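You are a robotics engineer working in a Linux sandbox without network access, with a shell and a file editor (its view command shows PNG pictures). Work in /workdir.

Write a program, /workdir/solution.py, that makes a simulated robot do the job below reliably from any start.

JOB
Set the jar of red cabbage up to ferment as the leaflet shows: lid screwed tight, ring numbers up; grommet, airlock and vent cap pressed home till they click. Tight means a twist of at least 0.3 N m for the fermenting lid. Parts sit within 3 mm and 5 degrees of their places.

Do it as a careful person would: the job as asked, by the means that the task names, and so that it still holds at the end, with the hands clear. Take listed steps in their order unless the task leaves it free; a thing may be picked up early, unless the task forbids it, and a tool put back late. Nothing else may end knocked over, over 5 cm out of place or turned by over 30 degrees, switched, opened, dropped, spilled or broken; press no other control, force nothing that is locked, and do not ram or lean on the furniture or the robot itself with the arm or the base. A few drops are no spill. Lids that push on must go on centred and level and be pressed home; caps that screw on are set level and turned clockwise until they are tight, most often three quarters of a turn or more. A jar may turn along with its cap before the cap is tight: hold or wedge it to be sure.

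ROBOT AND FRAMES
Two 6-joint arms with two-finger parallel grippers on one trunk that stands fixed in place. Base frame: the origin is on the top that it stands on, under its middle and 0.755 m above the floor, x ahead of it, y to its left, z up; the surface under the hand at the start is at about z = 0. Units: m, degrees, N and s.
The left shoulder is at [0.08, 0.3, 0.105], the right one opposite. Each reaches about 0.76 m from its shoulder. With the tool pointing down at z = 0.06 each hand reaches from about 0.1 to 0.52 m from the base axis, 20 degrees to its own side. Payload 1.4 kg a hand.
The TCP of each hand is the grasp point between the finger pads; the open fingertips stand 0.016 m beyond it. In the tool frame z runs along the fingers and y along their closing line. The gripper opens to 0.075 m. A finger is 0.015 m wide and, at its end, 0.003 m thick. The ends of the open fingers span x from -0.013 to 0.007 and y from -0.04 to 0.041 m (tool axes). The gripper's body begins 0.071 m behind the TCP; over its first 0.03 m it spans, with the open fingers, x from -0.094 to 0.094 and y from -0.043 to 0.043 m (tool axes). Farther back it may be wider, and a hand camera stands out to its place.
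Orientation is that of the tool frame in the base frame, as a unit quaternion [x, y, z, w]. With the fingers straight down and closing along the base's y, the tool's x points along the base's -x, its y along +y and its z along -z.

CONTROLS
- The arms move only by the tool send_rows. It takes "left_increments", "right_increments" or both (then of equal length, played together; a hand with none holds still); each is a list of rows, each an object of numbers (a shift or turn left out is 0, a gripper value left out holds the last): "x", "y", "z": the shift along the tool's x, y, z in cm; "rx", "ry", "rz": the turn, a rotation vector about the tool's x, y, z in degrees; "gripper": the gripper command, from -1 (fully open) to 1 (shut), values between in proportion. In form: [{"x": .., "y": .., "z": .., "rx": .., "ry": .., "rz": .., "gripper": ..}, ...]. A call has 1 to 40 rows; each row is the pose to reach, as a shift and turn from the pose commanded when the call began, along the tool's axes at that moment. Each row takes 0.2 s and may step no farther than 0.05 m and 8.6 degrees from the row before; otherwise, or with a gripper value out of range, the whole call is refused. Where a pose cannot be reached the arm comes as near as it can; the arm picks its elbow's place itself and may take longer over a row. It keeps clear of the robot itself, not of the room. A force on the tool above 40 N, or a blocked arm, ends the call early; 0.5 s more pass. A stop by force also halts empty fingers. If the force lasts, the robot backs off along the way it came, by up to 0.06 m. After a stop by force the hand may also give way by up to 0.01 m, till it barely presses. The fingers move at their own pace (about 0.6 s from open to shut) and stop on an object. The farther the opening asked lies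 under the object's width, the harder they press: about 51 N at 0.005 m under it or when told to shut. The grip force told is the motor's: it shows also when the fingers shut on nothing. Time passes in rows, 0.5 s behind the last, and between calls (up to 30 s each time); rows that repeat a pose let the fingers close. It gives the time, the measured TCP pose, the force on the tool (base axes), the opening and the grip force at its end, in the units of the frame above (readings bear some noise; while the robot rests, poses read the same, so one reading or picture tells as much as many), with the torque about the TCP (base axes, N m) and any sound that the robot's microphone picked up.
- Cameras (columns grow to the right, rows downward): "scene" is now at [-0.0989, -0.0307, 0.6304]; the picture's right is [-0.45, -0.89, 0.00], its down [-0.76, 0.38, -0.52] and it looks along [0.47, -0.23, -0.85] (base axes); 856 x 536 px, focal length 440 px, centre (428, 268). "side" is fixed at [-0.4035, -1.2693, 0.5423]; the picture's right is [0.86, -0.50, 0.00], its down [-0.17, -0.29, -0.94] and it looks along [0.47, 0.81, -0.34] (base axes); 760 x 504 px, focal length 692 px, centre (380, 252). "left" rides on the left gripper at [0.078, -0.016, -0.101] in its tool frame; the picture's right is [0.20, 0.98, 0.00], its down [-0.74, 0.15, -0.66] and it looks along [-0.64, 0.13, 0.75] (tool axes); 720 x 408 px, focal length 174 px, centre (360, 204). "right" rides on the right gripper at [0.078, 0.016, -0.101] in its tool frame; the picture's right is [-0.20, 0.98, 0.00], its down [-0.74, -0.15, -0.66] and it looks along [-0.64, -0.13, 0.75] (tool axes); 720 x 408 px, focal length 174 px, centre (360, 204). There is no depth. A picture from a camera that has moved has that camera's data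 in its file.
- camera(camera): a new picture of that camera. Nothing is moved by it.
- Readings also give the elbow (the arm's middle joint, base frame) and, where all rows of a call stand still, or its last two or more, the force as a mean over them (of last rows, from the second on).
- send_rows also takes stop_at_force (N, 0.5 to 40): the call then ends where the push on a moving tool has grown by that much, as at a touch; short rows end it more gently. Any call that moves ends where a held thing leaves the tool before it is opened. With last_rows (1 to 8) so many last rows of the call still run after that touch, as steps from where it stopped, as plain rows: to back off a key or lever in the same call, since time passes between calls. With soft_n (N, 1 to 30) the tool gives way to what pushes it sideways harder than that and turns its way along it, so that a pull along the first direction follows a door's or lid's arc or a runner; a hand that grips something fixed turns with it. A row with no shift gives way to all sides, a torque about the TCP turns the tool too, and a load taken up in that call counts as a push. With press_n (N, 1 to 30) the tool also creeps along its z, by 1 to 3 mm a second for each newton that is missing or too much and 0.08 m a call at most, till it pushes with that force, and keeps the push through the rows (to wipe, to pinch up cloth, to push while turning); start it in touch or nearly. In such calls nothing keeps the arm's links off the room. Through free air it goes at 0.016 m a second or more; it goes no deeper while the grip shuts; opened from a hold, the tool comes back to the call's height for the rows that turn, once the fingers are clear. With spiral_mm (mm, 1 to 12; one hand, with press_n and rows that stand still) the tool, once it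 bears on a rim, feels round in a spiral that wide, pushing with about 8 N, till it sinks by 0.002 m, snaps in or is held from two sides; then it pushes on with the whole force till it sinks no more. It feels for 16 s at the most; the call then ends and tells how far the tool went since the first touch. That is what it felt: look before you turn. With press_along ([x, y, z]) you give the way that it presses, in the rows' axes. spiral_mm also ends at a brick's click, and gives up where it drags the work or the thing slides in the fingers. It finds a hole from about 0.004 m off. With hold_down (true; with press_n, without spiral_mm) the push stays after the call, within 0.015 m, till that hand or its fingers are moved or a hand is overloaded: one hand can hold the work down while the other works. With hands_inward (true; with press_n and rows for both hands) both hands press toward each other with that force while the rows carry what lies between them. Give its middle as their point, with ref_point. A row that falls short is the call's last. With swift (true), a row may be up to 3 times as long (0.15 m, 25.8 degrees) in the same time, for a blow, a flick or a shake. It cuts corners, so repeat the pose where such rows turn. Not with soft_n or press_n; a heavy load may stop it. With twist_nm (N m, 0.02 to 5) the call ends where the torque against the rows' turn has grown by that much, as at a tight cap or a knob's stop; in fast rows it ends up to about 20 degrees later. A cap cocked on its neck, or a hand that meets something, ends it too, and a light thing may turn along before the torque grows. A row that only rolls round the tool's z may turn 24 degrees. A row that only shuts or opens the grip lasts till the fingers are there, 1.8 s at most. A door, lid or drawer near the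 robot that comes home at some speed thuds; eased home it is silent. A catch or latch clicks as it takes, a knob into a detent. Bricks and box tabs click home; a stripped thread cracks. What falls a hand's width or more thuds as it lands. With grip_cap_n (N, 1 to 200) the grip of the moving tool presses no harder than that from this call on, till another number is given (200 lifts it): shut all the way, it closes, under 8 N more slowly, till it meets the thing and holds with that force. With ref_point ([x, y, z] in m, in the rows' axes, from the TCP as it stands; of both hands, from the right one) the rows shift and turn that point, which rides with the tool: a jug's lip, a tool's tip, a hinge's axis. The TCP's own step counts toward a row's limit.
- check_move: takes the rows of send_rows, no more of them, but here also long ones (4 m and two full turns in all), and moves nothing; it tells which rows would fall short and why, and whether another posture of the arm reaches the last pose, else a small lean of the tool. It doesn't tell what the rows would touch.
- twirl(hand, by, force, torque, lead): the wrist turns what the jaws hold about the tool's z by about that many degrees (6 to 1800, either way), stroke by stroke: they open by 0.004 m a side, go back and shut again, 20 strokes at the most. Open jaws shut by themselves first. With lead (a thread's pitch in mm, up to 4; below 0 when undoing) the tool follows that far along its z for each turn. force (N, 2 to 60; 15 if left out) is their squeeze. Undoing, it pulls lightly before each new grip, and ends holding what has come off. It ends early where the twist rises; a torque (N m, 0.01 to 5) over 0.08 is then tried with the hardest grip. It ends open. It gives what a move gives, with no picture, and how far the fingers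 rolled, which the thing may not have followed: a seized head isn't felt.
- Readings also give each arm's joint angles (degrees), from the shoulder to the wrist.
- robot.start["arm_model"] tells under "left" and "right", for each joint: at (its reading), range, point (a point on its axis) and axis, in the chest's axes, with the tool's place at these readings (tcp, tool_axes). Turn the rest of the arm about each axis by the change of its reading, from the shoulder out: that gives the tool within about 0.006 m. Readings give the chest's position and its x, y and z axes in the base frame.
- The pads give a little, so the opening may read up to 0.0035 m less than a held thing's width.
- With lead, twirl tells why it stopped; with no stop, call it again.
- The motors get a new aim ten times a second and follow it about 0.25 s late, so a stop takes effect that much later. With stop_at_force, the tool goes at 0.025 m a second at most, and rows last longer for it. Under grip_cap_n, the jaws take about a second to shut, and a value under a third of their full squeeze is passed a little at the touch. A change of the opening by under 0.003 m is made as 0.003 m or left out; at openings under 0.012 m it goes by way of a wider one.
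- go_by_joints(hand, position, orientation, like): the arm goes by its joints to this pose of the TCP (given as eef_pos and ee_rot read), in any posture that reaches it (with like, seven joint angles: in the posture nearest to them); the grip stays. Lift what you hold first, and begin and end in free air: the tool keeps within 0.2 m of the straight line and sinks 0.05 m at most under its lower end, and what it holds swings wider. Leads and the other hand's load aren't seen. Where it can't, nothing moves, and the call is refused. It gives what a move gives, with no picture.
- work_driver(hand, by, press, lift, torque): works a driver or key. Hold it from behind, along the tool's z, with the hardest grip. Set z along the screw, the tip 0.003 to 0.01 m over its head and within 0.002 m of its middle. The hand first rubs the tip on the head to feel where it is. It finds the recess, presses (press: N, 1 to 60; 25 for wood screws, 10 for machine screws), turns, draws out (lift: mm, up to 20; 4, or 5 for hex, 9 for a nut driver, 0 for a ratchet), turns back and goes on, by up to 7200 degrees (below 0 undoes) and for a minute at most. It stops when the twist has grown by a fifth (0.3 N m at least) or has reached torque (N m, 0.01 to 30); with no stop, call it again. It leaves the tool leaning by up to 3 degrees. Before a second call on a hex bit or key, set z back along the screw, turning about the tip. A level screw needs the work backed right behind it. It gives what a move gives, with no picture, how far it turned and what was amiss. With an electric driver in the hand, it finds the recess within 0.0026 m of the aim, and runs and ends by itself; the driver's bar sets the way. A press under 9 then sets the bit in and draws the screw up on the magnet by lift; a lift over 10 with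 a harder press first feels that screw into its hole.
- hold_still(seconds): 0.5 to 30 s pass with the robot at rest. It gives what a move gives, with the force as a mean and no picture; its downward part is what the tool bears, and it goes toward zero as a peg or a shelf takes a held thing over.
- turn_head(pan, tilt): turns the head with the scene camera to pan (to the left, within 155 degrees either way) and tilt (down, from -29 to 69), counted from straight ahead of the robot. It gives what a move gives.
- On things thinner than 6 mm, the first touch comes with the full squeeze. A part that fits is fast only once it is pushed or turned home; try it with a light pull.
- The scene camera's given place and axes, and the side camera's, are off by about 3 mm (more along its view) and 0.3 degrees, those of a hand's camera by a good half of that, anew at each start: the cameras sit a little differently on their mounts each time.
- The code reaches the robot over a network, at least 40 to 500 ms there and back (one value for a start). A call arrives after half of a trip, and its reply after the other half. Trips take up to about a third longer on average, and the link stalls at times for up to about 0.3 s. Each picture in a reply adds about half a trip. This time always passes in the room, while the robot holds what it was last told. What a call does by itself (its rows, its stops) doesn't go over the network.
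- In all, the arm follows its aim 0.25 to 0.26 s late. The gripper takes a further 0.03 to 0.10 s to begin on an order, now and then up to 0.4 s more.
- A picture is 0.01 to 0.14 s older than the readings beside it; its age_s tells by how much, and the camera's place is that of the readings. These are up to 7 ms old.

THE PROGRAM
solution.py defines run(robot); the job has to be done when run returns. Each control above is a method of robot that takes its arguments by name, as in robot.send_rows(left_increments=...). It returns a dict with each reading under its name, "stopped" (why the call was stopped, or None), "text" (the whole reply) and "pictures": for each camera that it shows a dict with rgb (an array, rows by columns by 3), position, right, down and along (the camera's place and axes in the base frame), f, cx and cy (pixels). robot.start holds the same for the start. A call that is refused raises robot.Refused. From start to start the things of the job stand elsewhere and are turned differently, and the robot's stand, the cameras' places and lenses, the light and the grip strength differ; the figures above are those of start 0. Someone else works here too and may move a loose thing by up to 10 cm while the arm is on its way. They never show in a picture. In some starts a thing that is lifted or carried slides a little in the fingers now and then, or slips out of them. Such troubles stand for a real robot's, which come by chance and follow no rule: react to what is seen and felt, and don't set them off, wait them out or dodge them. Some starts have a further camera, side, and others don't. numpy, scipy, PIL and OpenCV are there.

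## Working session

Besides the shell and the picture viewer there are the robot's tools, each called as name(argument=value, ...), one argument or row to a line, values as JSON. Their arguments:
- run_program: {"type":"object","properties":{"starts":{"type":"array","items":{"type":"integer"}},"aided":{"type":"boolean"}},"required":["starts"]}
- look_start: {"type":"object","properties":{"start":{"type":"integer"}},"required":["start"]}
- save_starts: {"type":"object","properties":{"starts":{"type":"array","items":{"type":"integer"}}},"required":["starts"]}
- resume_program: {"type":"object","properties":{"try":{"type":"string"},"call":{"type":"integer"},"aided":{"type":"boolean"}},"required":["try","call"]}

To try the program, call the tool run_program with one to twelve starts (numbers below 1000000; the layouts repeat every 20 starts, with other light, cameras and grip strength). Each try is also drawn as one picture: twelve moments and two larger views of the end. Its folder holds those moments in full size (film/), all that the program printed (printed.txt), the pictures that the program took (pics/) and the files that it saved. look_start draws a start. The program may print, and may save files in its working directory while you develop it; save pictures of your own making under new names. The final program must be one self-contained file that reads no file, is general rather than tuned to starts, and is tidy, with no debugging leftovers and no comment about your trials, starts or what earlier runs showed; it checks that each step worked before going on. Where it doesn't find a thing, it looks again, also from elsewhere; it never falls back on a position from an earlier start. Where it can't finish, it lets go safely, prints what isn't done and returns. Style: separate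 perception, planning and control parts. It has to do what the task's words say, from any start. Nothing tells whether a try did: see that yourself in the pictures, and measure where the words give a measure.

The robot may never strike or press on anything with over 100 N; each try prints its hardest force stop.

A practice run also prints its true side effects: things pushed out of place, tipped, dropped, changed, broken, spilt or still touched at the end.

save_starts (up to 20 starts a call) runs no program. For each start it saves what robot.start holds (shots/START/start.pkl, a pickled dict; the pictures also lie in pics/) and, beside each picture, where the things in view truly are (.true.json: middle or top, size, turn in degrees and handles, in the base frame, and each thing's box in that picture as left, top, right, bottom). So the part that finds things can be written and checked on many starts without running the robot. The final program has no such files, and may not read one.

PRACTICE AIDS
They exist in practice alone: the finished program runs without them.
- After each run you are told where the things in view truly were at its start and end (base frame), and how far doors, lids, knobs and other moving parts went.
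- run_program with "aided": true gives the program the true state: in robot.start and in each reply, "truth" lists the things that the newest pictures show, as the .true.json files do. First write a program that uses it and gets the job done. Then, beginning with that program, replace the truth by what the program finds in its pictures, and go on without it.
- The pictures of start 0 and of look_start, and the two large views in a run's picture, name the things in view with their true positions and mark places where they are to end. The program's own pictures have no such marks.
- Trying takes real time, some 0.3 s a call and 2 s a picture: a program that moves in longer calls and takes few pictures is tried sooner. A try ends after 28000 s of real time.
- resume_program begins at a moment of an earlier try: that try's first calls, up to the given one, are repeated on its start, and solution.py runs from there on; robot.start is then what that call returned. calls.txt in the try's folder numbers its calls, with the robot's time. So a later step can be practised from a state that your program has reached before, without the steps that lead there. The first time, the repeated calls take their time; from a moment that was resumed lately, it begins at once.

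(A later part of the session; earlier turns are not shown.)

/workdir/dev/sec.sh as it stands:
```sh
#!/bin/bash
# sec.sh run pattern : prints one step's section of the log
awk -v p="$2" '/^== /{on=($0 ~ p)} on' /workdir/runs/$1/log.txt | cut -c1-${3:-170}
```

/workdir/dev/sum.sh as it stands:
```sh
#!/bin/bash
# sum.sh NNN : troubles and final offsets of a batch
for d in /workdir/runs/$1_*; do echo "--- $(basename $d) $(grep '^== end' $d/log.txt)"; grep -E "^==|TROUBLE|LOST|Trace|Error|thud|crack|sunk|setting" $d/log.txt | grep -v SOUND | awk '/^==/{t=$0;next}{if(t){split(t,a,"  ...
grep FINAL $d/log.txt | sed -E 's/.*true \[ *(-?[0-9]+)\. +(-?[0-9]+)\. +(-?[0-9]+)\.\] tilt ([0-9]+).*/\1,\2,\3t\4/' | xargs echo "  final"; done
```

run_program(
  starts=[60,62,63,64,67,69,70,73,74,75,76,77],
  aided=true,
)

```text
start 60: the program ran to its end; ended at 718 s after 417 calls; force stops 0; side effects: none; picture: runs/026_start60/film.png
truly, at the start (base frame, m): press plate middle [0.163, 0.039, 0.029], turned 141.0 degrees; stoneware weight middle [0.359, -0.071, 0.028], turned 69.0 degrees; day counter ring middle [0.288, -0.486, 0.015], turned 140.0 degrees; airlock float middle [0.201, -0.357, 0.026], turned -103.0 degrees; fermenting lid middle [0.305, 0.135, 0.037], turned -39.0 degrees; grommet middle [0.221, -0.143, 0.021], turned 6.0 degrees; airlock middle [0.246, -0.627, 0.016], turned -76.0 degrees; vent cap middle [0.426, -0.2, 0.015], turned -26.0 degrees; jar of red cabbage middle [0.3, -0.17, 0.075], turned -90.0 degrees; fermenting board middle [0.3, -0.17, 0.019], turned -90.0 degrees; candlestick middle [0.648, 0.203, 0.07], turned -88.0 degrees; dinner candle middle [0.647, 0.204, 0.238], turned 97.0 degrees; candlestick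 middle [0.685, 0.363, 0.07], turned -95.0 degrees; dinner candle middle [0.684, 0.365, 0.238], turned 89.0 degrees; leaflet middle [0.665, -0.1, 0.133], turned -90.0 degrees; serving turntable middle [0.58, -0.618, 0.022], turned to -0.0 degrees (shut 0.0, open 360.0)
truly, at the end (base frame, m): press plate middle [0.301, -0.172, 0.113], turned 5.0 degrees; stoneware weight middle [0.301, -0.171, 0.111], turned 95.0 degrees; day counter ring middle [0.299, -0.17, 0.165], turned -121.0 degrees; airlock float middle [0.3, -0.17, 0.212], turned -112.0 degrees; fermenting lid middle [0.3, -0.17, 0.146], turned 175.0 degrees; grommet middle [0.3, -0.17, 0.171], turned 66.0 degrees; airlock middle [0.3, -0.17, 0.203], turned 51.0 degrees; vent cap middle [0.3, -0.17, 0.239], turned -22.0 degrees; jar of red cabbage middle [0.3, -0.17, 0.075], turned -92.0 degrees; fermenting board middle [0.3, -0.17, 0.019], turned -90.0 degrees; serving turntable middle [0.58, -0.618, 0.022], turned to -0.0 degrees (shut 0.0, open 360.0); dinner candle middle [0.684, 0.365, 0.238], turned 89.0 degrees
truly, parts that move: serving turntable turns from 0 (shut) to 360 (open) degrees: -0 at the start, -0 to -0 on the way, -0 at the end

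start 62: the program ran to its end; ended at 639 s after 433 calls; force stops 0; side effects: none; picture: runs/026_start62/film.png
truly, at the start (base frame, m): press plate middle [0.443, 0.018, 0.028], turned -7.0 degrees; stoneware weight middle [0.402, 0.161, 0.028], turned -66.0 degrees; day counter ring middle [0.382, -0.223, 0.017], turned 83.0 degrees; airlock float middle [0.181, -0.026, 0.026], turned -6.0 degrees; fermenting lid middle [0.221, 0.323, 0.037], turned -179.0 degrees; grommet middle [0.256, -0.263, 0.021], turned 170.0 degrees; airlock middle [0.285, -0.187, 0.028], turned -110.0 degrees; vent cap middle [0.26, -0.058, 0.018], turned -128.0 degrees; serving turntable middle [0.614, -0.414, 0.022], turned to -0.0 degrees (shut 0.0, open 360.0); jar of red cabbage middle [0.3, 0.03, 0.075], turned -90.0 degrees; candlestick middle [0.667, 0.4, 0.07], turned -90.0 degrees; fermenting board middle [0.3, 0.03, 0.019], turned -90.0 degrees; salt shaker middle [0.605, -0.523, 0.06], turned -82.0 degrees; leaflet middle [0.665, 0.1, 0.133], turned -90.0 degrees; pepper shaker middle [0.656, -0.515, 0.06], turned -82.0 degrees; candlestick middle [0.7, 0.579, 0.07], turned -90.0 degrees
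truly, at the end (base frame, m): press plate middle [0.3, 0.031, 0.113], turned -21.0 degrees; stoneware weight middle [0.3, 0.031, 0.111], turned -107.0 degrees; day counter ring middle [0.299, 0.03, 0.164], turned 128.0 degrees; airlock float middle [0.301, 0.03, 0.212], turned 14.0 degrees; fermenting lid middle [0.3, 0.03, 0.146], turned -59.0 degrees; grommet middle [0.3, 0.03, 0.171], turned 162.0 degrees; airlock middle [0.3, 0.03, 0.203], turned -175.0 degrees; vent cap middle [0.3, 0.03, 0.239], turned -142.0 degrees; salt shaker middle [0.605, -0.523, 0.06], turned -82.0 degrees; serving turntable middle [0.614, -0.414, 0.022], turned to -0.0 degrees (shut 0.0, open 360.0); jar of red cabbage middle [0.3, 0.03, 0.075], turned -95.0 degrees; dinner candle middle [0.667, 0.402, 0.238], turned 94.0 degrees; fermenting board middle [0.3, 0.03, 0.019], turned -90.0 degrees; pepper shaker middle [0.656, -0.515, 0.06], turned -82.0 degrees
truly, parts that move: serving turntable turns from 0 (shut) to 360 (open) degrees: -0 at the start, -0 to -0 on the way, -0 at the end

start 63: the program ran to its end; ended at 771 s after 432 calls; force stops 0; side effects: none; picture: runs/026_start63/film.png
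truly, at the start (base frame, m): press plate middle [0.278, 0.068, 0.033], turned -64.0 degrees; stoneware weight middle [0.401, 0.103, 0.028], turned -86.0 degrees; day counter ring middle [0.184, -0.242, 0.017], turned -108.0 degrees; airlock float middle [0.324, -0.245, 0.026], turned -108.0 degrees; fermenting lid middle [0.199, 0.187, 0.037], turned -85.0 degrees; grommet middle [0.315, -0.173, 0.021], turned -90.0 degrees; airlock middle [0.413, -0.305, 0.028], turned -59.0 degrees; vent cap middle [0.346, -0.32, 0.018], turned 99.0 degrees; jar of red cabbage middle [0.3, -0.07, 0.075], turned -90.0 degrees; candlestick middle [0.645, 0.319, 0.07], turned -73.0 degrees; dinner candle middle [0.645, 0.32, 0.238], turned 111.0 degrees; fermenting board middle [0.3, -0.07, 0.019], turned -90.0 degrees; candlestick middle [0.649, 0.474, 0.07], turned -83.0 degrees; dinner candle middle [0.649, 0.475, 0.238], turned 101.0 degrees; leaflet middle [0.665, 0.0, 0.133], turned -90.0 degrees
truly, at the end (base frame, m): press plate middle [0.301, -0.069, 0.113], turned -60.0 degrees; stoneware weight middle [0.3, -0.069, 0.111], turned -102.0 degrees; day counter ring middle [0.299, -0.07, 0.164], turned 171.0 degrees; airlock float middle [0.299, -0.068, 0.212], turned -76.0 degrees; fermenting lid middle [0.3, -0.07, 0.146], turned 128.0 degrees; grommet middle [0.3, -0.07, 0.171], turned -158.0 degrees; airlock middle [0.3, -0.07, 0.203], turned -150.0 degrees; vent cap middle [0.3, -0.07, 0.239], turned 147.0 degrees; jar of red cabbage middle [0.3, -0.07, 0.075], turned -93.0 degrees; fermenting board middle [0.3, -0.07, 0.019], turned -90.0 degrees; dinner candle middle [0.649, 0.475, 0.238], turned 101.0 degrees; dinner candle middle [0.645, 0.32, 0.238], turned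 111.0 degrees; candlestick middle [0.645, 0.319, 0.07], turned -73.0 degrees; candlestick middle [0.649, 0.474, 0.07], turned -83.0 degrees
truly, parts that move: serving turntable turns from 0 (shut) to 360 (open) degrees: -0 at the start, -0 to -0 on the way, -0 at the end

start 64: the program ran to its end; ended at 1175 s after 470 calls; force stops 0; side effects: none; picture: runs/026_start64/film.png
truly, at the start (base frame, m): press plate middle [0.249, 0.131, 0.033], turned -105.0 degrees; stoneware weight middle [0.449, 0.099, 0.022], turned 23.0 degrees; day counter ring middle [0.309, -0.301, 0.012], turned 92.0 degrees; airlock float middle [0.401, -0.055, 0.026], turned 75.0 degrees; fermenting lid middle [0.256, 0.261, 0.037], turned -11.0 degrees; grommet middle [0.209, -0.225, 0.021], turned 174.0 degrees; airlock middle [0.415, 0.006, 0.028], turned 134.0 degrees; vent cap middle [0.354, -0.194, 0.018], turned 120.0 degrees; salt shaker middle [0.566, -0.511, 0.06], turned -123.0 degrees; jar of red cabbage middle [0.3, 0.03, 0.075], turned -90.0 degrees; serving turntable middle [0.645, -0.435, 0.022], turned to -0.0 degrees (shut 0.0, open 360.0); fermenting board middle [0.3, 0.03, 0.019], turned -90.0 degrees; candlestick middle [0.677, 0.407, 0.07], turned -111.0 degrees; dinner candle middle [0.677, 0.408, 0.238], turned 74.0 degrees; leaflet middle [0.665, 0.1, 0.133], turned -90.0 degrees; pepper shaker middle [0.609, -0.539, 0.06], turned -123.0 degrees
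truly, at the end (base frame, m): press plate middle [0.3, 0.03, 0.113], turned -100.0 degrees; stoneware weight middle [0.301, 0.03, 0.111], turned -11.0 degrees; day counter ring middle [0.301, 0.031, 0.164], turned -128.0 degrees; airlock float middle [0.401, -0.055, 0.026], turned 75.0 degrees; fermenting lid middle [0.3, 0.03, 0.146], turned -138.0 degrees; grommet middle [0.3, 0.03, 0.171], turned -154.0 degrees; airlock middle [0.397, 0.029, 0.028], turned 129.0 degrees; vent cap middle [0.354, -0.194, 0.018], turned 120.0 degrees; salt shaker middle [0.566, -0.511, 0.06], turned -123.0 degrees; pepper shaker middle [0.609, -0.539, 0.06], turned -123.0 degrees; jar of red cabbage middle [0.3, 0.03, 0.075], turned -93.0 degrees; dinner candle middle [0.677, 0.408, 0.238], turned 74.0 degrees; fermenting board middle [0.3, 0.03, 0.019], turned -90.0 degrees; serving turntable middle [0.645, -0.435, 0.022], turned to -0.0 degrees (shut 0.0, open 360.0)
truly, parts that move: serving turntable turns from 0 (shut) to 360 (open) degrees: -0 at the start, -0 to -0 on the way, -0 at the end
Not done: airlock, airlock float, vent cap (no hand can take the airlock)

start 67: the program ran to its end; ended at 826 s after 507 calls; force stops 0; side effects: none; picture: runs/026_start67/film.png
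truly, at the start (base frame, m): press plate middle [0.245, 0.065, 0.033], turned -90.0 degrees; stoneware weight middle [0.429, -0.016, 0.025], turned -123.0 degrees; day counter ring middle [0.171, -0.194, 0.014], turned 113.0 degrees; airlock float middle [0.312, -0.266, 0.026], turned -111.0 degrees; fermenting lid middle [0.233, 0.179, 0.037], turned -66.0 degrees; grommet middle [0.186, -0.127, 0.021], turned 5.0 degrees; airlock middle [0.483, -0.216, 0.016], turned -20.0 degrees; vent cap middle [0.395, -0.104, 0.018], turned -15.0 degrees; jar of red cabbage middle [0.3, -0.07, 0.075], turned -90.0 degrees; dinner candle middle [0.649, 0.305, 0.238], turned 66.0 degrees; candlestick middle [0.649, 0.304, 0.07], turned -118.0 degrees; fermenting board middle [0.3, -0.07, 0.019], turned -90.0 degrees; serving turntable middle [0.65, -0.512, 0.022], turned to -0.0 degrees (shut 0.0, open 360.0); dinner candle middle [0.7, 0.489, 0.238], turned 98.0 degrees; candlestick middle [0.701, 0.488, 0.07], turned -86.0 degrees; leaflet middle [0.665, 0.0, 0.133], turned -90.0 degrees
truly, at the end (base frame, m): press plate middle [0.301, -0.069, 0.113], turned -108.0 degrees; stoneware weight middle [0.302, -0.069, 0.111], turned -149.0 degrees; day counter ring middle [0.3, -0.07, 0.164], turned -153.0 degrees; airlock float middle [0.301, -0.07, 0.212], turned -76.0 degrees; fermenting lid middle [0.3, -0.07, 0.146], turned 138.0 degrees; grommet middle [0.3, -0.07, 0.171], turned 33.0 degrees; airlock middle [0.3, -0.07, 0.203], turned 16.0 degrees; vent cap middle [0.3, -0.07, 0.239], turned -88.0 degrees; jar of red cabbage middle [0.3, -0.07, 0.075], turned -95.0 degrees; fermenting board middle [0.3, -0.07, 0.019], turned -90.0 degrees; dinner candle middle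 [0.649, 0.305, 0.238], turned 66.0 degrees
truly, parts that move: serving turntable turns from 0 (shut) to 360 (open) degrees: -0 at the start, -0 to -0 on the way, -0 at the end

start 69: the program ran to its end; ended at 661 s after 424 calls; force stops 0; side effects: none; picture: runs/026_start69/film.png
truly, at the start (base frame, m): press plate middle [0.203, 0.06, 0.033], turned 171.0 degrees; stoneware weight middle [0.445, 0.172, 0.022], turned 83.0 degrees; day counter ring middle [0.246, -0.184, 0.017], turned -170.0 degrees; airlock float middle [0.23, -0.282, 0.026], turned -123.0 degrees; fermenting lid middle [0.281, 0.192, 0.037], turned 143.0 degrees; grommet middle [0.211, -0.076, 0.021], turned -19.0 degrees; airlock middle [0.096, -0.05, 0.016], turned 134.0 degrees; vent cap middle [0.389, -0.085, 0.018], turned -31.0 degrees; candlestick middle [0.63, 0.388, 0.07], turned -96.0 degrees; dinner candle middle [0.63, 0.389, 0.238], turned 88.0 degrees; jar of red cabbage middle [0.3, -0.02, 0.075], turned -90.0 degrees; fermenting board middle [0.3, -0.02, 0.019], turned -90.0 degrees; leaflet middle [0.665, 0.05, 0.133], turned -90.0 degrees; serving turntable middle [0.625, -0.556, 0.022], turned to -0.0 degrees (shut 0.0, open 360.0); candlestick middle [0.682, 0.529, 0.07], turned -88.0 degrees; dinner candle middle [0.682, 0.531, 0.238], turned 96.0 degrees
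truly, at the end (base frame, m): press plate middle [0.302, -0.022, 0.113], turned 169.0 degrees; stoneware weight middle [0.302, -0.022, 0.111], turned 21.0 degrees; day counter ring middle [0.299, -0.02, 0.164], turned -177.0 degrees; airlock float middle [0.302, -0.02, 0.214], turned -100.0 degrees; fermenting lid middle [0.3, -0.02, 0.146], turned -16.0 degrees; grommet middle [0.3, -0.02, 0.172], turned -10.0 degrees; airlock middle [0.3, -0.02, 0.204], turned -156.0 degrees; vent cap middle [0.3, -0.02, 0.24], turned -81.0 degrees; dinner candle middle [0.63, 0.389, 0.238], turned 88.0 degrees; candlestick middle [0.63, 0.388, 0.07], turned -96.0 degrees; jar of red cabbage middle [0.3, -0.02, 0.075], turned -94.0 degrees; serving turntable middle [0.625, -0.556, 0.022], turned to -0.0 degrees (shut 0.0, open 360.0); fermenting board middle [0.3, -0.02, 0.019], turned -90.0 degrees; dinner candle middle [0.682, 0.531, 0.238], turned 96.0 degrees
truly, parts that move: serving turntable turns from 0 (shut) to 360 (open) degrees: -0 at the start, -0 to -0 on the way, -0 at the end

start 70: the program ran to its end; ended at 945 s after 511 calls; force stops 0; side effects: none; picture: runs/026_start70/film.png
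truly, at the start (base frame, m): press plate middle [0.215, 0.167, 0.033], turned 46.0 degrees; stoneware weight middle [0.428, 0.217, 0.026], turned -177.0 degrees; day counter ring middle [0.414, -0.074, 0.017], turned 103.0 degrees; airlock float middle [0.358, -0.249, 0.026], turned 73.0 degrees; fermenting lid middle [0.257, 0.359, 0.033], turned 33.0 degrees; grommet middle [0.367, -0.193, 0.021], turned 6.0 degrees; airlock middle [0.203, 0.011, 0.028], turned -158.0 degrees; vent cap middle [0.258, -0.227, 0.018], turned 131.0 degrees; jar of red cabbage middle [0.3, 0.03, 0.075], turned -90.0 degrees; fermenting board middle [0.3, 0.03, 0.019], turned -90.0 degrees; serving turntable middle [0.642, -0.452, 0.022], turned to -0.0 degrees (shut 0.0, open 360.0); leaflet middle [0.665, 0.1, 0.133], turned -90.0 degrees; candlestick middle [0.674, 0.447, 0.07], turned -92.0 degrees; dinner candle middle [0.673, 0.449, 0.238], turned 93.0 degrees; salt shaker middle [0.635, -0.562, 0.06], turned -80.0 degrees; pepper shaker middle [0.686, -0.553, 0.06], turned -80.0 degrees
truly, at the end (base frame, m): press plate middle [0.3, 0.029, 0.113], turned -7.0 degrees; stoneware weight middle [0.301, 0.029, 0.111], turned 134.0 degrees; day counter ring middle [0.3, 0.03, 0.164], turned 114.0 degrees; airlock float middle [0.301, 0.03, 0.212], turned 113.0 degrees; fermenting lid middle [0.3, 0.03, 0.146], turned 157.0 degrees; grommet middle [0.3, 0.03, 0.171], turned 51.0 degrees; airlock middle [0.3, 0.03, 0.203], turned -160.0 degrees; vent cap middle [0.3, 0.03, 0.239], turned 150.0 degrees; jar of red cabbage middle [0.3, 0.03, 0.075], turned -94.0 degrees; fermenting board middle [0.3, 0.03, 0.019], turned -90.0 degrees; dinner candle middle [0.673, 0.449,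 0.238], turned 93.0 degrees; serving turntable middle [0.642, -0.452, 0.022], turned to -0.0 degrees (shut 0.0, open 360.0); salt shaker middle [0.635, -0.562, 0.06], turned -80.0 degrees
truly, parts that move: serving turntable turns from 0 (shut) to 360 (open) degrees: -0 at the start, -0 to -0 on the way, -0 at the end

start 73: the program ran to its end; ended at 813 s after 408 calls; force stops 0; side effects: none; picture: runs/026_start73/film.png
truly, at the start (base frame, m): press plate middle [0.184, 0.167, 0.033], turned 11.0 degrees; stoneware weight middle [0.411, 0.105, 0.028], turned 88.0 degrees; day counter ring middle [0.424, -0.322, 0.016], turned 41.0 degrees; airlock float middle [0.321, -0.319, 0.026], turned 51.0 degrees; fermenting lid middle [0.221, 0.063, 0.037], turned -10.0 degrees; grommet middle [0.371, -0.244, 0.021], turned 129.0 degrees; airlock middle [0.444, -0.258, 0.019], turned -90.0 degrees; vent cap middle [0.341, -0.386, 0.015], turned -32.0 degrees; jar of red cabbage middle [0.3, -0.07, 0.075], turned -90.0 degrees; candlestick middle [0.65, 0.319, 0.07], turned -125.0 degrees; dinner candle middle [0.65, 0.32, 0.238], turned 60.0 degrees; fermenting board middle [0.3, -0.07, 0.019], turned -90.0 degrees; candlestick middle [0.638, 0.48, 0.07], turned -96.0 degrees; dinner candle middle [0.638, 0.481, 0.238], turned 89.0 degrees; leaflet middle [0.665, 0.0, 0.133], turned -90.0 degrees; serving turntable middle [0.644, -0.623, 0.022], turned to -0.0 degrees (shut 0.0, open 360.0)
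truly, at the end (base frame, m): press plate middle [0.3, -0.069, 0.113], turned -29.0 degrees; stoneware weight middle [0.3, -0.07, 0.111], turned 56.0 degrees; day counter ring middle [0.299, -0.07, 0.165], turned 56.0 degrees; airlock float middle [0.299, -0.069, 0.212], turned 97.0 degrees; fermenting lid middle [0.3, -0.07, 0.146], turned -146.0 degrees; grommet middle [0.3, -0.07, 0.171], turned 148.0 degrees; airlock middle [0.3, -0.07, 0.203], turned -90.0 degrees; vent cap middle [0.3, -0.07, 0.239], turned 91.0 degrees; jar of red cabbage middle [0.3, -0.07, 0.075], turned -93.0 degrees; fermenting board middle [0.3, -0.07, 0.019], turned -90.0 degrees; dinner candle middle [0.65, 0.32, 0.238], turned 60.0 degrees; candlestick middle [0.638, 0.48, 0.07], turned -96.0 degrees; candlestick middle [0.65, 0.319, 0.07], turned -125.0 degrees
truly, parts that move: serving turntable turns from 0 (shut) to 360 (open) degrees: -0 at the start, -0 to -0 on the way, -0 at the end

start 74: the program ran to its end; ended at 340 s after 208 calls; force stops 0; side effects: kraut ring is still touched; picture: runs/026_start74/film.png
truly, at the start (base frame, m): press plate middle [0.245, 0.265, 0.033], turned -90.0 degrees; stoneware weight middle [0.351, 0.36, 0.028], turned 96.0 degrees; day counter ring middle [0.403, 0.112, 0.017], turned 91.0 degrees; airlock float middle [0.307, -0.026, 0.026], turned -169.0 degrees; fermenting lid middle [0.212, 0.367, 0.037], turned 11.0 degrees; grommet middle [0.325, -0.075, 0.021], turned -123.0 degrees; airlock middle [0.262, -0.151, 0.028], turned -4.0 degrees; vent cap middle [0.182, -0.094, 0.018], turned 52.0 degrees; jar of red cabbage middle [0.3, 0.13, 0.075], turned -90.0 degrees; fermenting board middle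 [0.3, 0.13, 0.019], turned -90.0 degrees; leaflet middle [0.665, 0.2, 0.133], turned -90.0 degrees; serving turntable middle [0.668, -0.46, 0.022], turned to -0.0 degrees (shut 0.0, open 360.0); candlestick middle [0.677, 0.504, 0.07], turned -86.0 degrees; dinner candle middle [0.677, 0.506, 0.238], turned 98.0 degrees; salt shaker middle [0.649, -0.568, 0.06], turned -87.0 degrees; pepper shaker middle [0.7, -0.565, 0.06], turned -87.0 degrees
truly, at the end (base frame, m): press plate middle [0.302, 0.131, 0.113], turned -120.0 degrees; stoneware weight middle [0.302, 0.13, 0.111], turned 50.0 degrees; day counter ring middle [0.404, 0.112, 0.076], turned 91.0 degrees; airlock float middle [0.307, -0.026, 0.026], turned -169.0 degrees; fermenting lid middle [0.3, 0.13, 0.146], turned -121.0 degrees; grommet middle [0.325, -0.075, 0.021], turned -123.0 degrees; airlock middle [0.263, -0.148, 0.028], turned 86.0 degrees; vent cap middle [0.182, -0.094, 0.018], turned 52.0 degrees; jar of red cabbage middle [0.3, 0.13, 0.075], turned -93.0 degrees; fermenting board middle [0.3, 0.13, 0.019], turned -90.0 degrees; leaflet middle [0.665, 0.2, 0.133], turned -90.0 degrees; dinner candle middle [0.677, 0.506, 0.238], turned 98.0 degrees
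truly, parts that move: serving turntable turns from 0 (shut) to 360 (open) degrees: -0 at the start, -0 to -0 on the way, -0 at the end
Not done: day counter ring, grommet, airlock, airlock float, vent cap (there is no spot for the day counter ring)
The hands are not clear: there is no spot for the day counter ring

start 75: the program ran to its end; ended at 942 s after 540 calls; force stops 0; side effects: none; picture: runs/026_start75/film.png
truly, at the start (base frame, m): press plate middle [0.182, 0.165, 0.033], turned -31.0 degrees; stoneware weight middle [0.388, 0.041, 0.028], turned 89.0 degrees; day counter ring middle [0.402, -0.117, 0.017], turned -9.0 degrees; airlock float middle [0.359, -0.294, 0.026], turned 113.0 degrees; fermenting lid middle [0.308, 0.234, 0.037], turned -66.0 degrees; grommet middle [0.365, -0.244, 0.021], turned -7.0 degrees; airlock middle [0.257, -0.219, 0.028], turned 175.0 degrees; vent cap middle [0.265, -0.404, 0.006], turned 62.0 degrees; jar of red cabbage middle [0.3, -0.07, 0.075], turned -90.0 degrees; candlestick middle [0.642, 0.295, 0.07], turned -63.0 degrees; dinner candle middle [0.641, 0.296, 0.238], turned 121.0 degrees; fermenting board middle [0.3, -0.07, 0.019], turned -90.0 degrees; candlestick middle [0.645, 0.461, 0.07], turned -93.0 degrees; dinner candle middle [0.645, 0.462, 0.238], turned 91.0 degrees; serving turntable middle [0.638, -0.537, 0.022], turned to -0.0 degrees (shut 0.0, open 360.0); leaflet middle [0.665, 0.0, 0.133], turned -90.0 degrees
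truly, at the end (base frame, m): press plate middle [0.3, -0.069, 0.113], turned -61.0 degrees; stoneware weight middle [0.3, -0.069, 0.111], turned 70.0 degrees; day counter ring middle [0.3, -0.07, 0.164], turned -81.0 degrees; airlock float middle [0.3, -0.069, 0.212], turned 161.0 degrees; fermenting lid middle [0.3, -0.07, 0.146], turned 120.0 degrees; grommet middle [0.3, -0.07, 0.171], turned -12.0 degrees; airlock middle [0.3, -0.07, 0.203], turned -150.0 degrees; vent cap middle [0.3, -0.07, 0.239], turned -169.0 degrees; jar of red cabbage middle [0.3, -0.07, 0.075], turned -92.0 degrees; dinner candle middle [0.645, 0.462, 0.238], turned 91.0 degrees; fermenting board middle [0.3, -0.07, 0.019], turned -90.0 degrees; dinner candle middle [0.641, 0.296, 0.238], turned 121.0 degrees; candlestick middle [0.645, 0.461, 0.07], turned -93.0 degrees; candlestick middle [0.642, 0.295, 0.07], turned -63.0 degrees; serving turntable middle [0.638, -0.537, 0.022], turned to -0.0 degrees (shut 0.0, open 360.0)
truly, parts that move: serving turntable turns from 0 (shut) to 360 (open) degrees: -0 at the start, -0 to -0 on the way, -0 at the end

start 76: the program ran to its end; ended at 1024 s after 500 calls; force stops 0; side effects: none; picture: runs/026_start76/film.png
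truly, at the start (base frame, m): press plate middle [0.285, -0.083, 0.033], turned 24.0 degrees; stoneware weight middle [0.4, 0.153, 0.028], turned -164.0 degrees; day counter ring middle [0.411, -0.143, 0.017], turned -176.0 degrees; airlock float middle [0.161, -0.218, 0.01], turned -55.0 degrees; fermenting lid middle [0.28, 0.314, 0.037], turned -140.0 degrees; grommet middle [0.44, -0.012, 0.009], turned -77.0 degrees; airlock middle [0.376, -0.264, 0.028], turned -48.0 degrees; vent cap middle [0.303, -0.18, 0.018], turned 179.0 degrees; serving turntable middle [0.568, -0.433, 0.022], turned to -0.0 degrees (shut 0.0, open 360.0); jar of red cabbage middle [0.3, 0.03, 0.075], turned -90.0 degrees; salt shaker middle [0.558, -0.542, 0.06], turned -82.0 degrees; fermenting board middle [0.3, 0.03, 0.019], turned -90.0 degrees; candlestick middle [0.65, 0.455, 0.07], turned -105.0 degrees; dinner candle middle [0.65, 0.457, 0.238], turned 79.0 degrees; pepper shaker middle [0.609, -0.535, 0.06], turned -82.0 degrees; leaflet middle [0.665, 0.1, 0.133], turned -90.0 degrees
truly, at the end (base frame, m): press plate middle [0.3, 0.031, 0.113], turned 6.0 degrees; stoneware weight middle [0.3, 0.031, 0.111], turned 165.0 degrees; day counter ring middle [0.3, 0.03, 0.164], turned -137.0 degrees; airlock float middle [0.161, -0.218, 0.01], turned -55.0 degrees; fermenting lid middle [0.3, 0.03, 0.146], turned 42.0 degrees; grommet middle [0.3, 0.03, 0.171], turned -53.0 degrees; airlock middle [0.3, 0.03, 0.203], turned -107.0 degrees; vent cap middle [0.303, -0.18, 0.018], turned 179.0 degrees; serving turntable middle [0.568, -0.433, 0.022], turned to -0.0 degrees (shut 0.0, open 360.0); salt shaker middle [0.558, -0.542, 0.06], turned -82.0 degrees; turntable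 foot middle [0.568, -0.433, 0.007], turned -82.0 degrees; pepper shaker middle [0.609, -0.535, 0.06], turned -82.0 degrees; jar of red cabbage middle [0.3, 0.03, 0.075], turned -93.0 degrees; dinner candle middle [0.65, 0.457, 0.238], turned 79.0 degrees; fermenting board middle [0.3, 0.03, 0.019], turned -90.0 degrees; dinner candle middle [0.638, 0.586, 0.238], turned 91.0 degrees
truly, parts that move: serving turntable turns from 0 (shut) to 360 (open) degrees: -0 at the start, -0 to -0 on the way, -0 at the end
Not done: airlock float, vent cap (no hand can take the airlock float)

start 77: the program ran to its end; ended at 609 s after 379 calls; force stops 0; side effects: none; picture: runs/026_start77/film.png
truly, at the start (base frame, m): press plate middle [0.194, 0.181, 0.033], turned 12.0 degrees; stoneware weight middle [0.427, 0.179, 0.026], turned 158.0 degrees; day counter ring middle [0.275, -0.18, 0.017], turned 48.0 degrees; airlock float middle [0.363, -0.118, 0.026], turned 180.0 degrees; fermenting lid middle [0.306, 0.284, 0.037], turned 113.0 degrees; grommet middle [0.254, -0.31, 0.021], turned -100.0 degrees; airlock middle [0.443, -0.11, 0.02], turned -79.0 degrees; vent cap middle [0.181, -0.137, 0.018], turned 113.0 degrees; candlestick middle [0.658, 0.373, 0.07], turned -80.0 degrees; dinner candle middle [0.657, 0.374, 0.238], turned 104.0 degrees; jar of red cabbage middle [0.3, -0.02, 0.075], turned -90.0 degrees; fermenting board middle [0.3, -0.02, 0.019], turned -90.0 degrees; leaflet middle [0.665, 0.05, 0.133], turned -90.0 degrees; candlestick middle [0.656, 0.533, 0.07], turned -93.0 degrees; dinner candle middle [0.656, 0.534, 0.238], turned 92.0 degrees; serving turntable middle [0.671, -0.519, 0.022], turned to -0.0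 degrees (shut 0.0, open 360.0)
truly, at the end (base frame, m): press plate middle [0.3, -0.02, 0.113], turned -11.0 degrees; stoneware weight middle [0.3, -0.021, 0.111], turned 110.0 degrees; day counter ring middle [0.3, -0.019, 0.164], turned 72.0 degrees; airlock float middle [0.363, -0.118, 0.026], turned 179.0 degrees; fermenting lid middle [0.3, -0.02, 0.146], turned -63.0 degrees; grommet middle [0.3, -0.02, 0.171], turned -11.0 degrees; airlock middle [0.3, -0.02, 0.209], turned -120.0 degrees; vent cap middle [0.181, -0.137, 0.018], turned 113.0 degrees; dinner candle middle [0.657, 0.374, 0.238], turned 104.0 degrees; jar of red cabbage middle [0.3, -0.02, 0.075], turned -93.0 degrees; dinner candle middle [0.656, 0.534, 0.238], turned 92.0 degrees; candlestick middle [0.658, 0.373, 0.07], turned -80.0 degrees; fermenting board middle [0.3, -0.02, 0.019], turned -90.0 degrees
truly, parts that move: serving turntable turns from 0 (shut) to 360 (open) degrees: -0 at the start, -0 to -0 on the way, -0 at the end
Not done: airlock, airlock float, vent cap (the airlock is nowhere to be seen)
```

```bash
cd /workdir && dev/sum.sh 026
```

```text
--- 026_start60 == end t=718 cpu 58 calls 417
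 [== airlock float t=548 resume at 317 cpu 42]
    sunk float 0.091 [0.8 0.8 0. ]
  final 1,-2,113t0 1,-1,111t0 0,0,146t0 -1,0,165t0 0,0,171t0 0,0,203t0 0,0,212t0 0,0,239t0
--- 026_start62 == end t=639 cpu 56 calls 433
 [== airlock float t=490 resume at 337 cpu 40]
    sunk float 0.098 [ 0.8   0.4  -0.75]
  final 0,1,113t0 0,1,111t0 0,0,146t0 -1,0,164t0 0,0,171t0 0,0,203t0 1,0,212t0 0,0,239t0
--- 026_start63 == end t=770 cpu 58 calls 432
 [== airlock float t=593 resume at 333 cpu 42]
    sunk float 0.073 [-0.8  1.6  0. ]
  final 1,1,113t0 0,1,111t0 0,0,146t0 -1,0,164t0 0,0,171t0 0,0,203t0 -1,2,212t0 0,0,239t0
--- 026_start64 == end t=1174 cpu 122 calls 470
 [== grommet t=480 resume at 233 cpu 31]
TROUBLE a pose is out of the arm's reach true [ -91. -255.   21.] tilt 0
 [== airlock t=648 resume at 306 cpu 40]
TROUBLE no hand can take the airlock true [97. -1. 28.] tilt 90
TROUBLE no hand can take the airlock true [97. -1. 28.] tilt 90
TROUBLE no hand can take the airlock true [97. -1. 28.] tilt 90
TROUBLE no hand can take the airlock true [97. -1. 28.] tilt 90
TROUBLE no hand can take the airlock true [97. -1. 28.] tilt 90
TROUBLE no hand can take the airlock true [97. -1. 28.] tilt 90
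TROUBLE no hand can take the airlock true [97. -1. 28.] tilt 90
  final 0,0,113t0 1,0,111t0 0,0,146t0 1,1,164t0 0,0,171t0 97,-1,28t90 101,-85,26t0 54,-224,18t0
--- 026_start67 == end t=826 cpu 69 calls 507
 [== day counter ring t=366 resume at 239 cpu 27]
TROUBLE right hand out of reach, approached as far as the arm can true [-130. -124.   14.] tilt 21
 [== airlock float t=610 resume at 382 cpu 45]
    sunk float 0.094 [ 0.4 -0.   0. ]
  final 1,1,113t0 2,1,111t0 0,0,146t0 0,0,164t0 0,0,171t0 0,0,203t0 1,0,212t0 0,0,239t0
--- 026_start69 == end t=661 cpu 56 calls 424
 [== airlock float t=497 resume at 325 cpu 40]
    sunk float 0.100 [0.8  0.4  0.75]
  final 2,-2,113t0 2,-2,111t0 0,0,146t0 -1,0,164t0 0,0,172t0 0,0,204t0 2,0,214t0 0,0,240t0
--- 026_start70 == end t=945 cpu 105 calls 511
 [== airlock t=463 resume at 288 cpu 34]
  setting down at [-60. 140.  27.] [0.87 0.5  0.  ] cost 4.0
 [== airlock float t=635 resume at 355 cpu 77]
    sunk float 0.062 [-0.  -0.4  0. ]
 [== vent cap t=688 resume at 388 cpu 83]
TROUBLE no hand can take the vent cap true [ -42. -257.   18.] tilt 0
TROUBLE no hand can take the vent cap true [ -42. -257.   18.] tilt 0
  final 0,-1,113t0 1,-1,111t0 0,0,146t0 0,0,164t0 0,0,171t0 0,0,203t0 1,0,212t0 0,0,239t0
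--- 026_start73 == end t=812 cpu 54 calls 408
 [== airlock float t=613 resume at 311 cpu 38]
    sunk float 0.080 [-0.4  0.4  0. ]
  final 0,1,113t0 0,0,111t0 0,0,146t0 -1,0,165t0 0,0,171t0 0,0,203t0 -1,1,212t0 0,0,239t0
--- 026_start74 == end t=340 cpu 28 calls 208
 [== day counter ring t=283 resume at 178 cpu 22]
TROUBLE there is no spot for the day counter ring true [103. -18.  75.] tilt 0
TROUBLE there is no spot for the day counter ring true [103. -18.  75.] tilt 0
TROUBLE there is no spot for the day counter ring true [103. -18.  75.] tilt 0
TROUBLE there is no spot for the day counter ring true [104. -18.  75.] tilt 0
TROUBLE there is no spot for the day counter ring true [104. -18.  75.] tilt 0
TROUBLE there is no spot for the day counter ring true [104. -18.  75.] tilt 0
TROUBLE there is no spot for the day counter ring true [104. -18.  75.] tilt 0
  final 2,1,113t0 2,0,111t0 0,0,146t0 104,-18,76t0 25,-205,21t0 -37,-278,28t90 7,-156,26t0 -118,-224,18t0
--- 026_start75 == end t=942 cpu 73 calls 540
 [== day counter ring t=346 resume at 211 cpu 24]
TROUBLE the day counter ring is not seen in the hand true [  6.   6. 216.] tilt 6
  setting down at [-40. 200.  17.] [-0. -0.  1.] cost 3.3
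 [== airlock float t=639 resume at 365 cpu 47]
    sunk float 0.086 [ 0.8 -0.   0. ]
 [== vent cap t=709 resume at 412 cpu 56]
TROUBLE the vent cap could not be approached true [ -35. -334.    6.] tilt 0
  final 0,1,113t0 0,1,111t0 0,0,146t0 0,0,164t0 0,0,171t0 0,0,203t0 0,1,212t0 0,0,239t0
--- 026_start76 == end t=1023 cpu 79 calls 500
 [== airlock float t=585 resume at 342 cpu 40]
TROUBLE no hand can take the airlock float true [-139. -248.   10.] tilt 90
TROUBLE no hand can take the airlock float true [-139. -248.   10.] tilt 90
TROUBLE no hand can take the airlock float true [-139. -248.   10.] tilt 90
TROUBLE no hand can take the airlock float true [-139. -248.   10.] tilt 90
TROUBLE no hand can take the airlock float true [-139. -248.   10.] tilt 90
TROUBLE no hand can take the airlock float true [-139. -248.   10.] tilt 90
TROUBLE no hand can take the airlock float true [-139. -248.   10.] tilt 90
  final 0,1,113t0 0,1,111t0 0,0,146t0 0,0,164t0 0,0,171t0 0,0,203t0 -139,-248,10t90 3,-210,18t0
--- 026_start77 == end t=606 cpu 52 calls 379
 [== airlock t=414 resume at 275 cpu 36]
TROUBLE the airlock does not sit right to be pressed true [  0.   0. 209.] tilt 180
TROUBLE the airlock is nowhere to be seen true [  0.   0. 209.] tilt 180
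  final 0,0,113t0 0,-1,111t0 0,0,146t0 0,1,164t0 0,0,171t0 0,0,209t180 63,-98,26t0 -119,-117,18t0
```

```bash
cd /workdir
grep "^spot airlock air" runs/026_start77/log.txt | cut -c1-140; dev/sec.sh 026_start77 "airlock" 150 | grep -v -E "merits|lid s|at grasp" | head -40; dev/sec.sh 026_start69 "grommet|airlock t" 150 | grep -E "==|pushed|heard|ended|press|inspect"
```

```text
spot airlock airlock q0.58 (m0.48 s0.65 sh4.0) at [168.8 -86.9  17.6] tilt 83.5 | true [143. -90.  20.] tilt 96
spot airlock airlock q0.36 (m0.30 s0.40 sh1.0) at [-260.8    7.    16. ] tilt 90.6 | true [  0.   0. 209.] tilt 180
spot airlock airlock q0.35 (m0.20 s0.45 sh4.0) at [276.7 -71.   15.1] tilt 87.3 | true [  0.   0. 209.] tilt 180
== airlock t=414 resume at 275 cpu 36
grasp plan_transfer right lean -65 cost 4.0
  look c281 pics [89, 7, 2] airlock q0.52 (m0.43 s0.59 sh3.0) at [172.8 -85.1  14.7] tilt 88.7 | true [146. -89.  16.] tilt 90
  look c283 pics [90, 89] airlock q0.55 (m0.47 s0.61 sh2.0) at [176.3 -84.6  14. ] tilt 91.2 | true [146. -89.  16.] tilt 90
  look c285 pics [91, 89, 90] airlock q0.54 (m0.41 s0.63 sh3.0) at [175.5 -84.3  15.2] tilt 90.6 | true [146. -89.  16.] tilt 90
  closed 30.8 force 52.7
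  watcher left
  measure c293 pics [92, 93] airlock q0.46 (m0.23 s0.62 sh1.9) at [  0.3  -1.7 241.5] tilt 0.7 | true [ -1.  -2. 271.] tilt 179 moved [ 0.5  -0.11  1.
  offset [ 0.74 -1.9  40.75] entry 17.0 tilt 0.7
  poised [-0.36  0.47  0.27  0.11 -0.06]
  measure c296 pics [94, 95] airlock q0.49 (m0.30 s0.62 sh1.9) at [ -0.   -0.5 219.8] tilt 0.6 | true [  0.   0. 249.] tilt 179 moved [ 0.42 -0.21  0.
  offset [-0.41 -0.61 18.96] entry 17.0 tilt 0.6
  poised [-0.34  0.22  0.02 -0.06 -0.01]
  lowered None [ 0.36 -2.57  2.07] [-0.2, 0.0, 0.5]
  measure c301 pics [96, 97] airlock q0.54 (m0.34 s0.67 sh1.7) at [  0.3  -1.4 204. ] tilt 2.4 | true [  0.   0. 232.] tilt 179 moved [-0.89 -0.93 -0.
  offset [-0.29 -2.92  3.19] entry 17.0 tilt 2.4
  pushed 3 [ -0.65  -3.08 -14.16] [2.4, -1.0, 1.8] open 30.6 true [  0.   0. 215.] tilt 179
  pushed 5 [ -0.34  -1.6  -21.11] [0.9, -1.1, 5.7] open 30.6 true [ -1.   0. 209.] tilt 179
  measure c306 pics [98, 99] airlock q0.48 (m0.21 s0.65 sh1.3) at [  0.2   1.2 179.7] tilt 0.8 | true [ -1.   0. 209.] tilt 179 moved [-1.85  0.24 -1.
  offset [  0.71   1.02 -21.09] entry 17.0 tilt 0.8
  pushed 7 [  2.16  -0.57 -22.56] [-3.0, -0.1, 6.0] open 30.6 true [  0.   0. 209.] tilt 180
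  pushed 10 [  1.58   0.3  -23.3 ] [1.7, -0.5, 12.2] open 30.6 true [  0.   0. 209.] tilt 180
  pushed 13 [  1.6    0.03 -23.82] [0.7, -0.3, 15.4] open 30.6 true [  0.   0. 209.] tilt 180
  pushed 16 [  1.66   0.04 -24.54] [0.9, -1.2, 17.7] open 30.6 true [  0.   0. 209.] tilt 180
  pushed 19 [  0.87  -0.3  -26.26] [1.0, 0.3, 21.6] open 30.6 true [  0.   0. 209.] tilt 180
  pushed 22 [  0.91  -0.86 -30.25] [-1.0, 0.8, 24.5] open 30.6 true [  0.   0. 209.] tilt 180
  pushed 25 [  0.77  -0.65 -31.01] [-0.5, 1.1, 29.2] open 30.6 true [  0.   0. 209.] tilt 180
  pushed 4 [  1.08   2.12 -21.95] [-1.0, -0.9, 7.5] open 30.6 true [  0.  -1. 209.] tilt 178
pressing left lean 34 cost 0.8
  watcher right
  inspect c324 pics [100, 101] airlock q0.59 (m0.40 s0.72 sh1.4) at [  0.6   0.6 182.3] tilt 0.2 | true [  0.   0. 209.] tilt 180
TROUBLE the airlock does not sit right to be pressed true [  0.   0. 209.] tilt 180
spot airlock airlock q0.36 (m0.30 s0.40 sh1.0) at [-260.8    7.    16. ] tilt 90.6 | true [  0.   0. 209.] tilt 180
spot airlock None
  pic 119 left fit 0.00
  pic 125 right fit 0.00
spot airlock airlock q0.35 (m0.20 s0.45 sh4.0) at [276.7 -71.   15.1] tilt 87.3 | true [  0.   0. 209.] tilt 180
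TROUBLE the airlock is nowhere to be seen true [  0.   0. 209.] tilt 180
== grommet t=341 resume at 230 cpu 26
  pushed 3 [ 0.83 -0.25 41.39] [-2.1, -2.3, -1.2] open 23.2 true [  0.   0. 172.] tilt 2
  pushed 5 [ 0.14  0.13 40.96] [0.1, 1.4, 6.2] open 23.2 true [  0.   0. 172.] tilt 2
pressing left lean 26 cost 0.8
  inspect c271 pics [85, 86] grommet q0.78 (m0.76 s0.79 sh1.4) at [ -0.7   0.5 171.6] tilt 1.8 | true [  0.   0. 172.] tilt 0
  pushed 7 [-1.27 -0.52 39.24] [-0.4, 0.6, 5.6] open 13.0 true [  0.   0. 172.] tilt 0
  pushed 10 [-1.43 -0.37 38.58] [0.0, 0.0, 8.3] open 13.0 true [  0.   0. 172.] tilt 0
  pushed 13 [-2.76 -0.29 37.94] [0.1, -0.2, 11.8] open 13.0 true [  0.   0. 172.] tilt 0
  pushed 16 [-2.98  0.32 37.26] [0.3, -0.8, 15.6] open 13.0 true [  0.   0. 172.] tilt 0
  pushed 19 [-4.14  0.71 36.19] [-1.0, 1.7, 16.0] open 13.0 true [  0.   0. 172.] tilt 0
  pushed 22 [-5.77  0.78 33.71] [0.3, -1.2, 21.3] open 13.0 true [  0.   0. 172.] tilt 0
  key heard snap
  pushed 25 [-6.31  0.39 31.06] [-0.5, 0.4, 23.4] open 13.0 true [  0.   0. 171.] tilt 0
  pushed 4 [-0.66 -0.74 38.17] [1.7, -1.6, 8.1] open 13.0 true [  0.   0. 171.] tilt 0
  inspect c288 pics [87, 88] grommet q0.77 (m0.76 s0.78 sh1.5) at [ -0.4   0.6 170.5] tilt 1.8 | true [  0.   0. 171.] tilt 0
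  ended [-0.44  0.59 -0.35] tilt 1.8 fast True
== airlock t=433 resume at 286 cpu 33
  pushed 3 [-0.51 -1.12  3.08] [-2.4, 0.7, 2.7] open 30.5 true [  0.   1. 204.] tilt 3
  pushed 5 [-0.67 -1.8   1.21] [-4.2, 1.4, 6.7] open 30.5 true [  0.   2. 204.] tilt 4
  pushed 7 [-0.48  0.34  4.04] [-0.6, 0.3, 6.2] open 30.5 true [  0.   0. 204.] tilt 1
  pushed 10 [-0.74  0.25  3.52] [-1.1, 1.4, 9.5] open 30.5 true [  1.   1. 204.] tilt 1
  pushed 13 [-1.02 -0.17  2.65] [-0.9, 1.4, 15.8] open 30.5 true [  1.   1. 204.] tilt 1
  key heard snap
  pushed 16 [-1.64 -0.17  1.23] [-1.0, 0.7, 18.1] open 30.5 true [  0.   0. 203.] tilt 1
  pushed 4 [-0.73  1.08  3.6 ] [1.9, -1.1, 4.8] open 30.5 true [  0.   0. 203.] tilt 0
  inspect c327 pics [100, 101] airlock q0.51 (m0.33 s0.63 sh1.7) at [ -0.6   0.8 206.3] tilt 1.6 | true [  0.   0. 203.] tilt 0
  ended [-0.59  0.76  3.3 ] tilt 1.6 fast True
```

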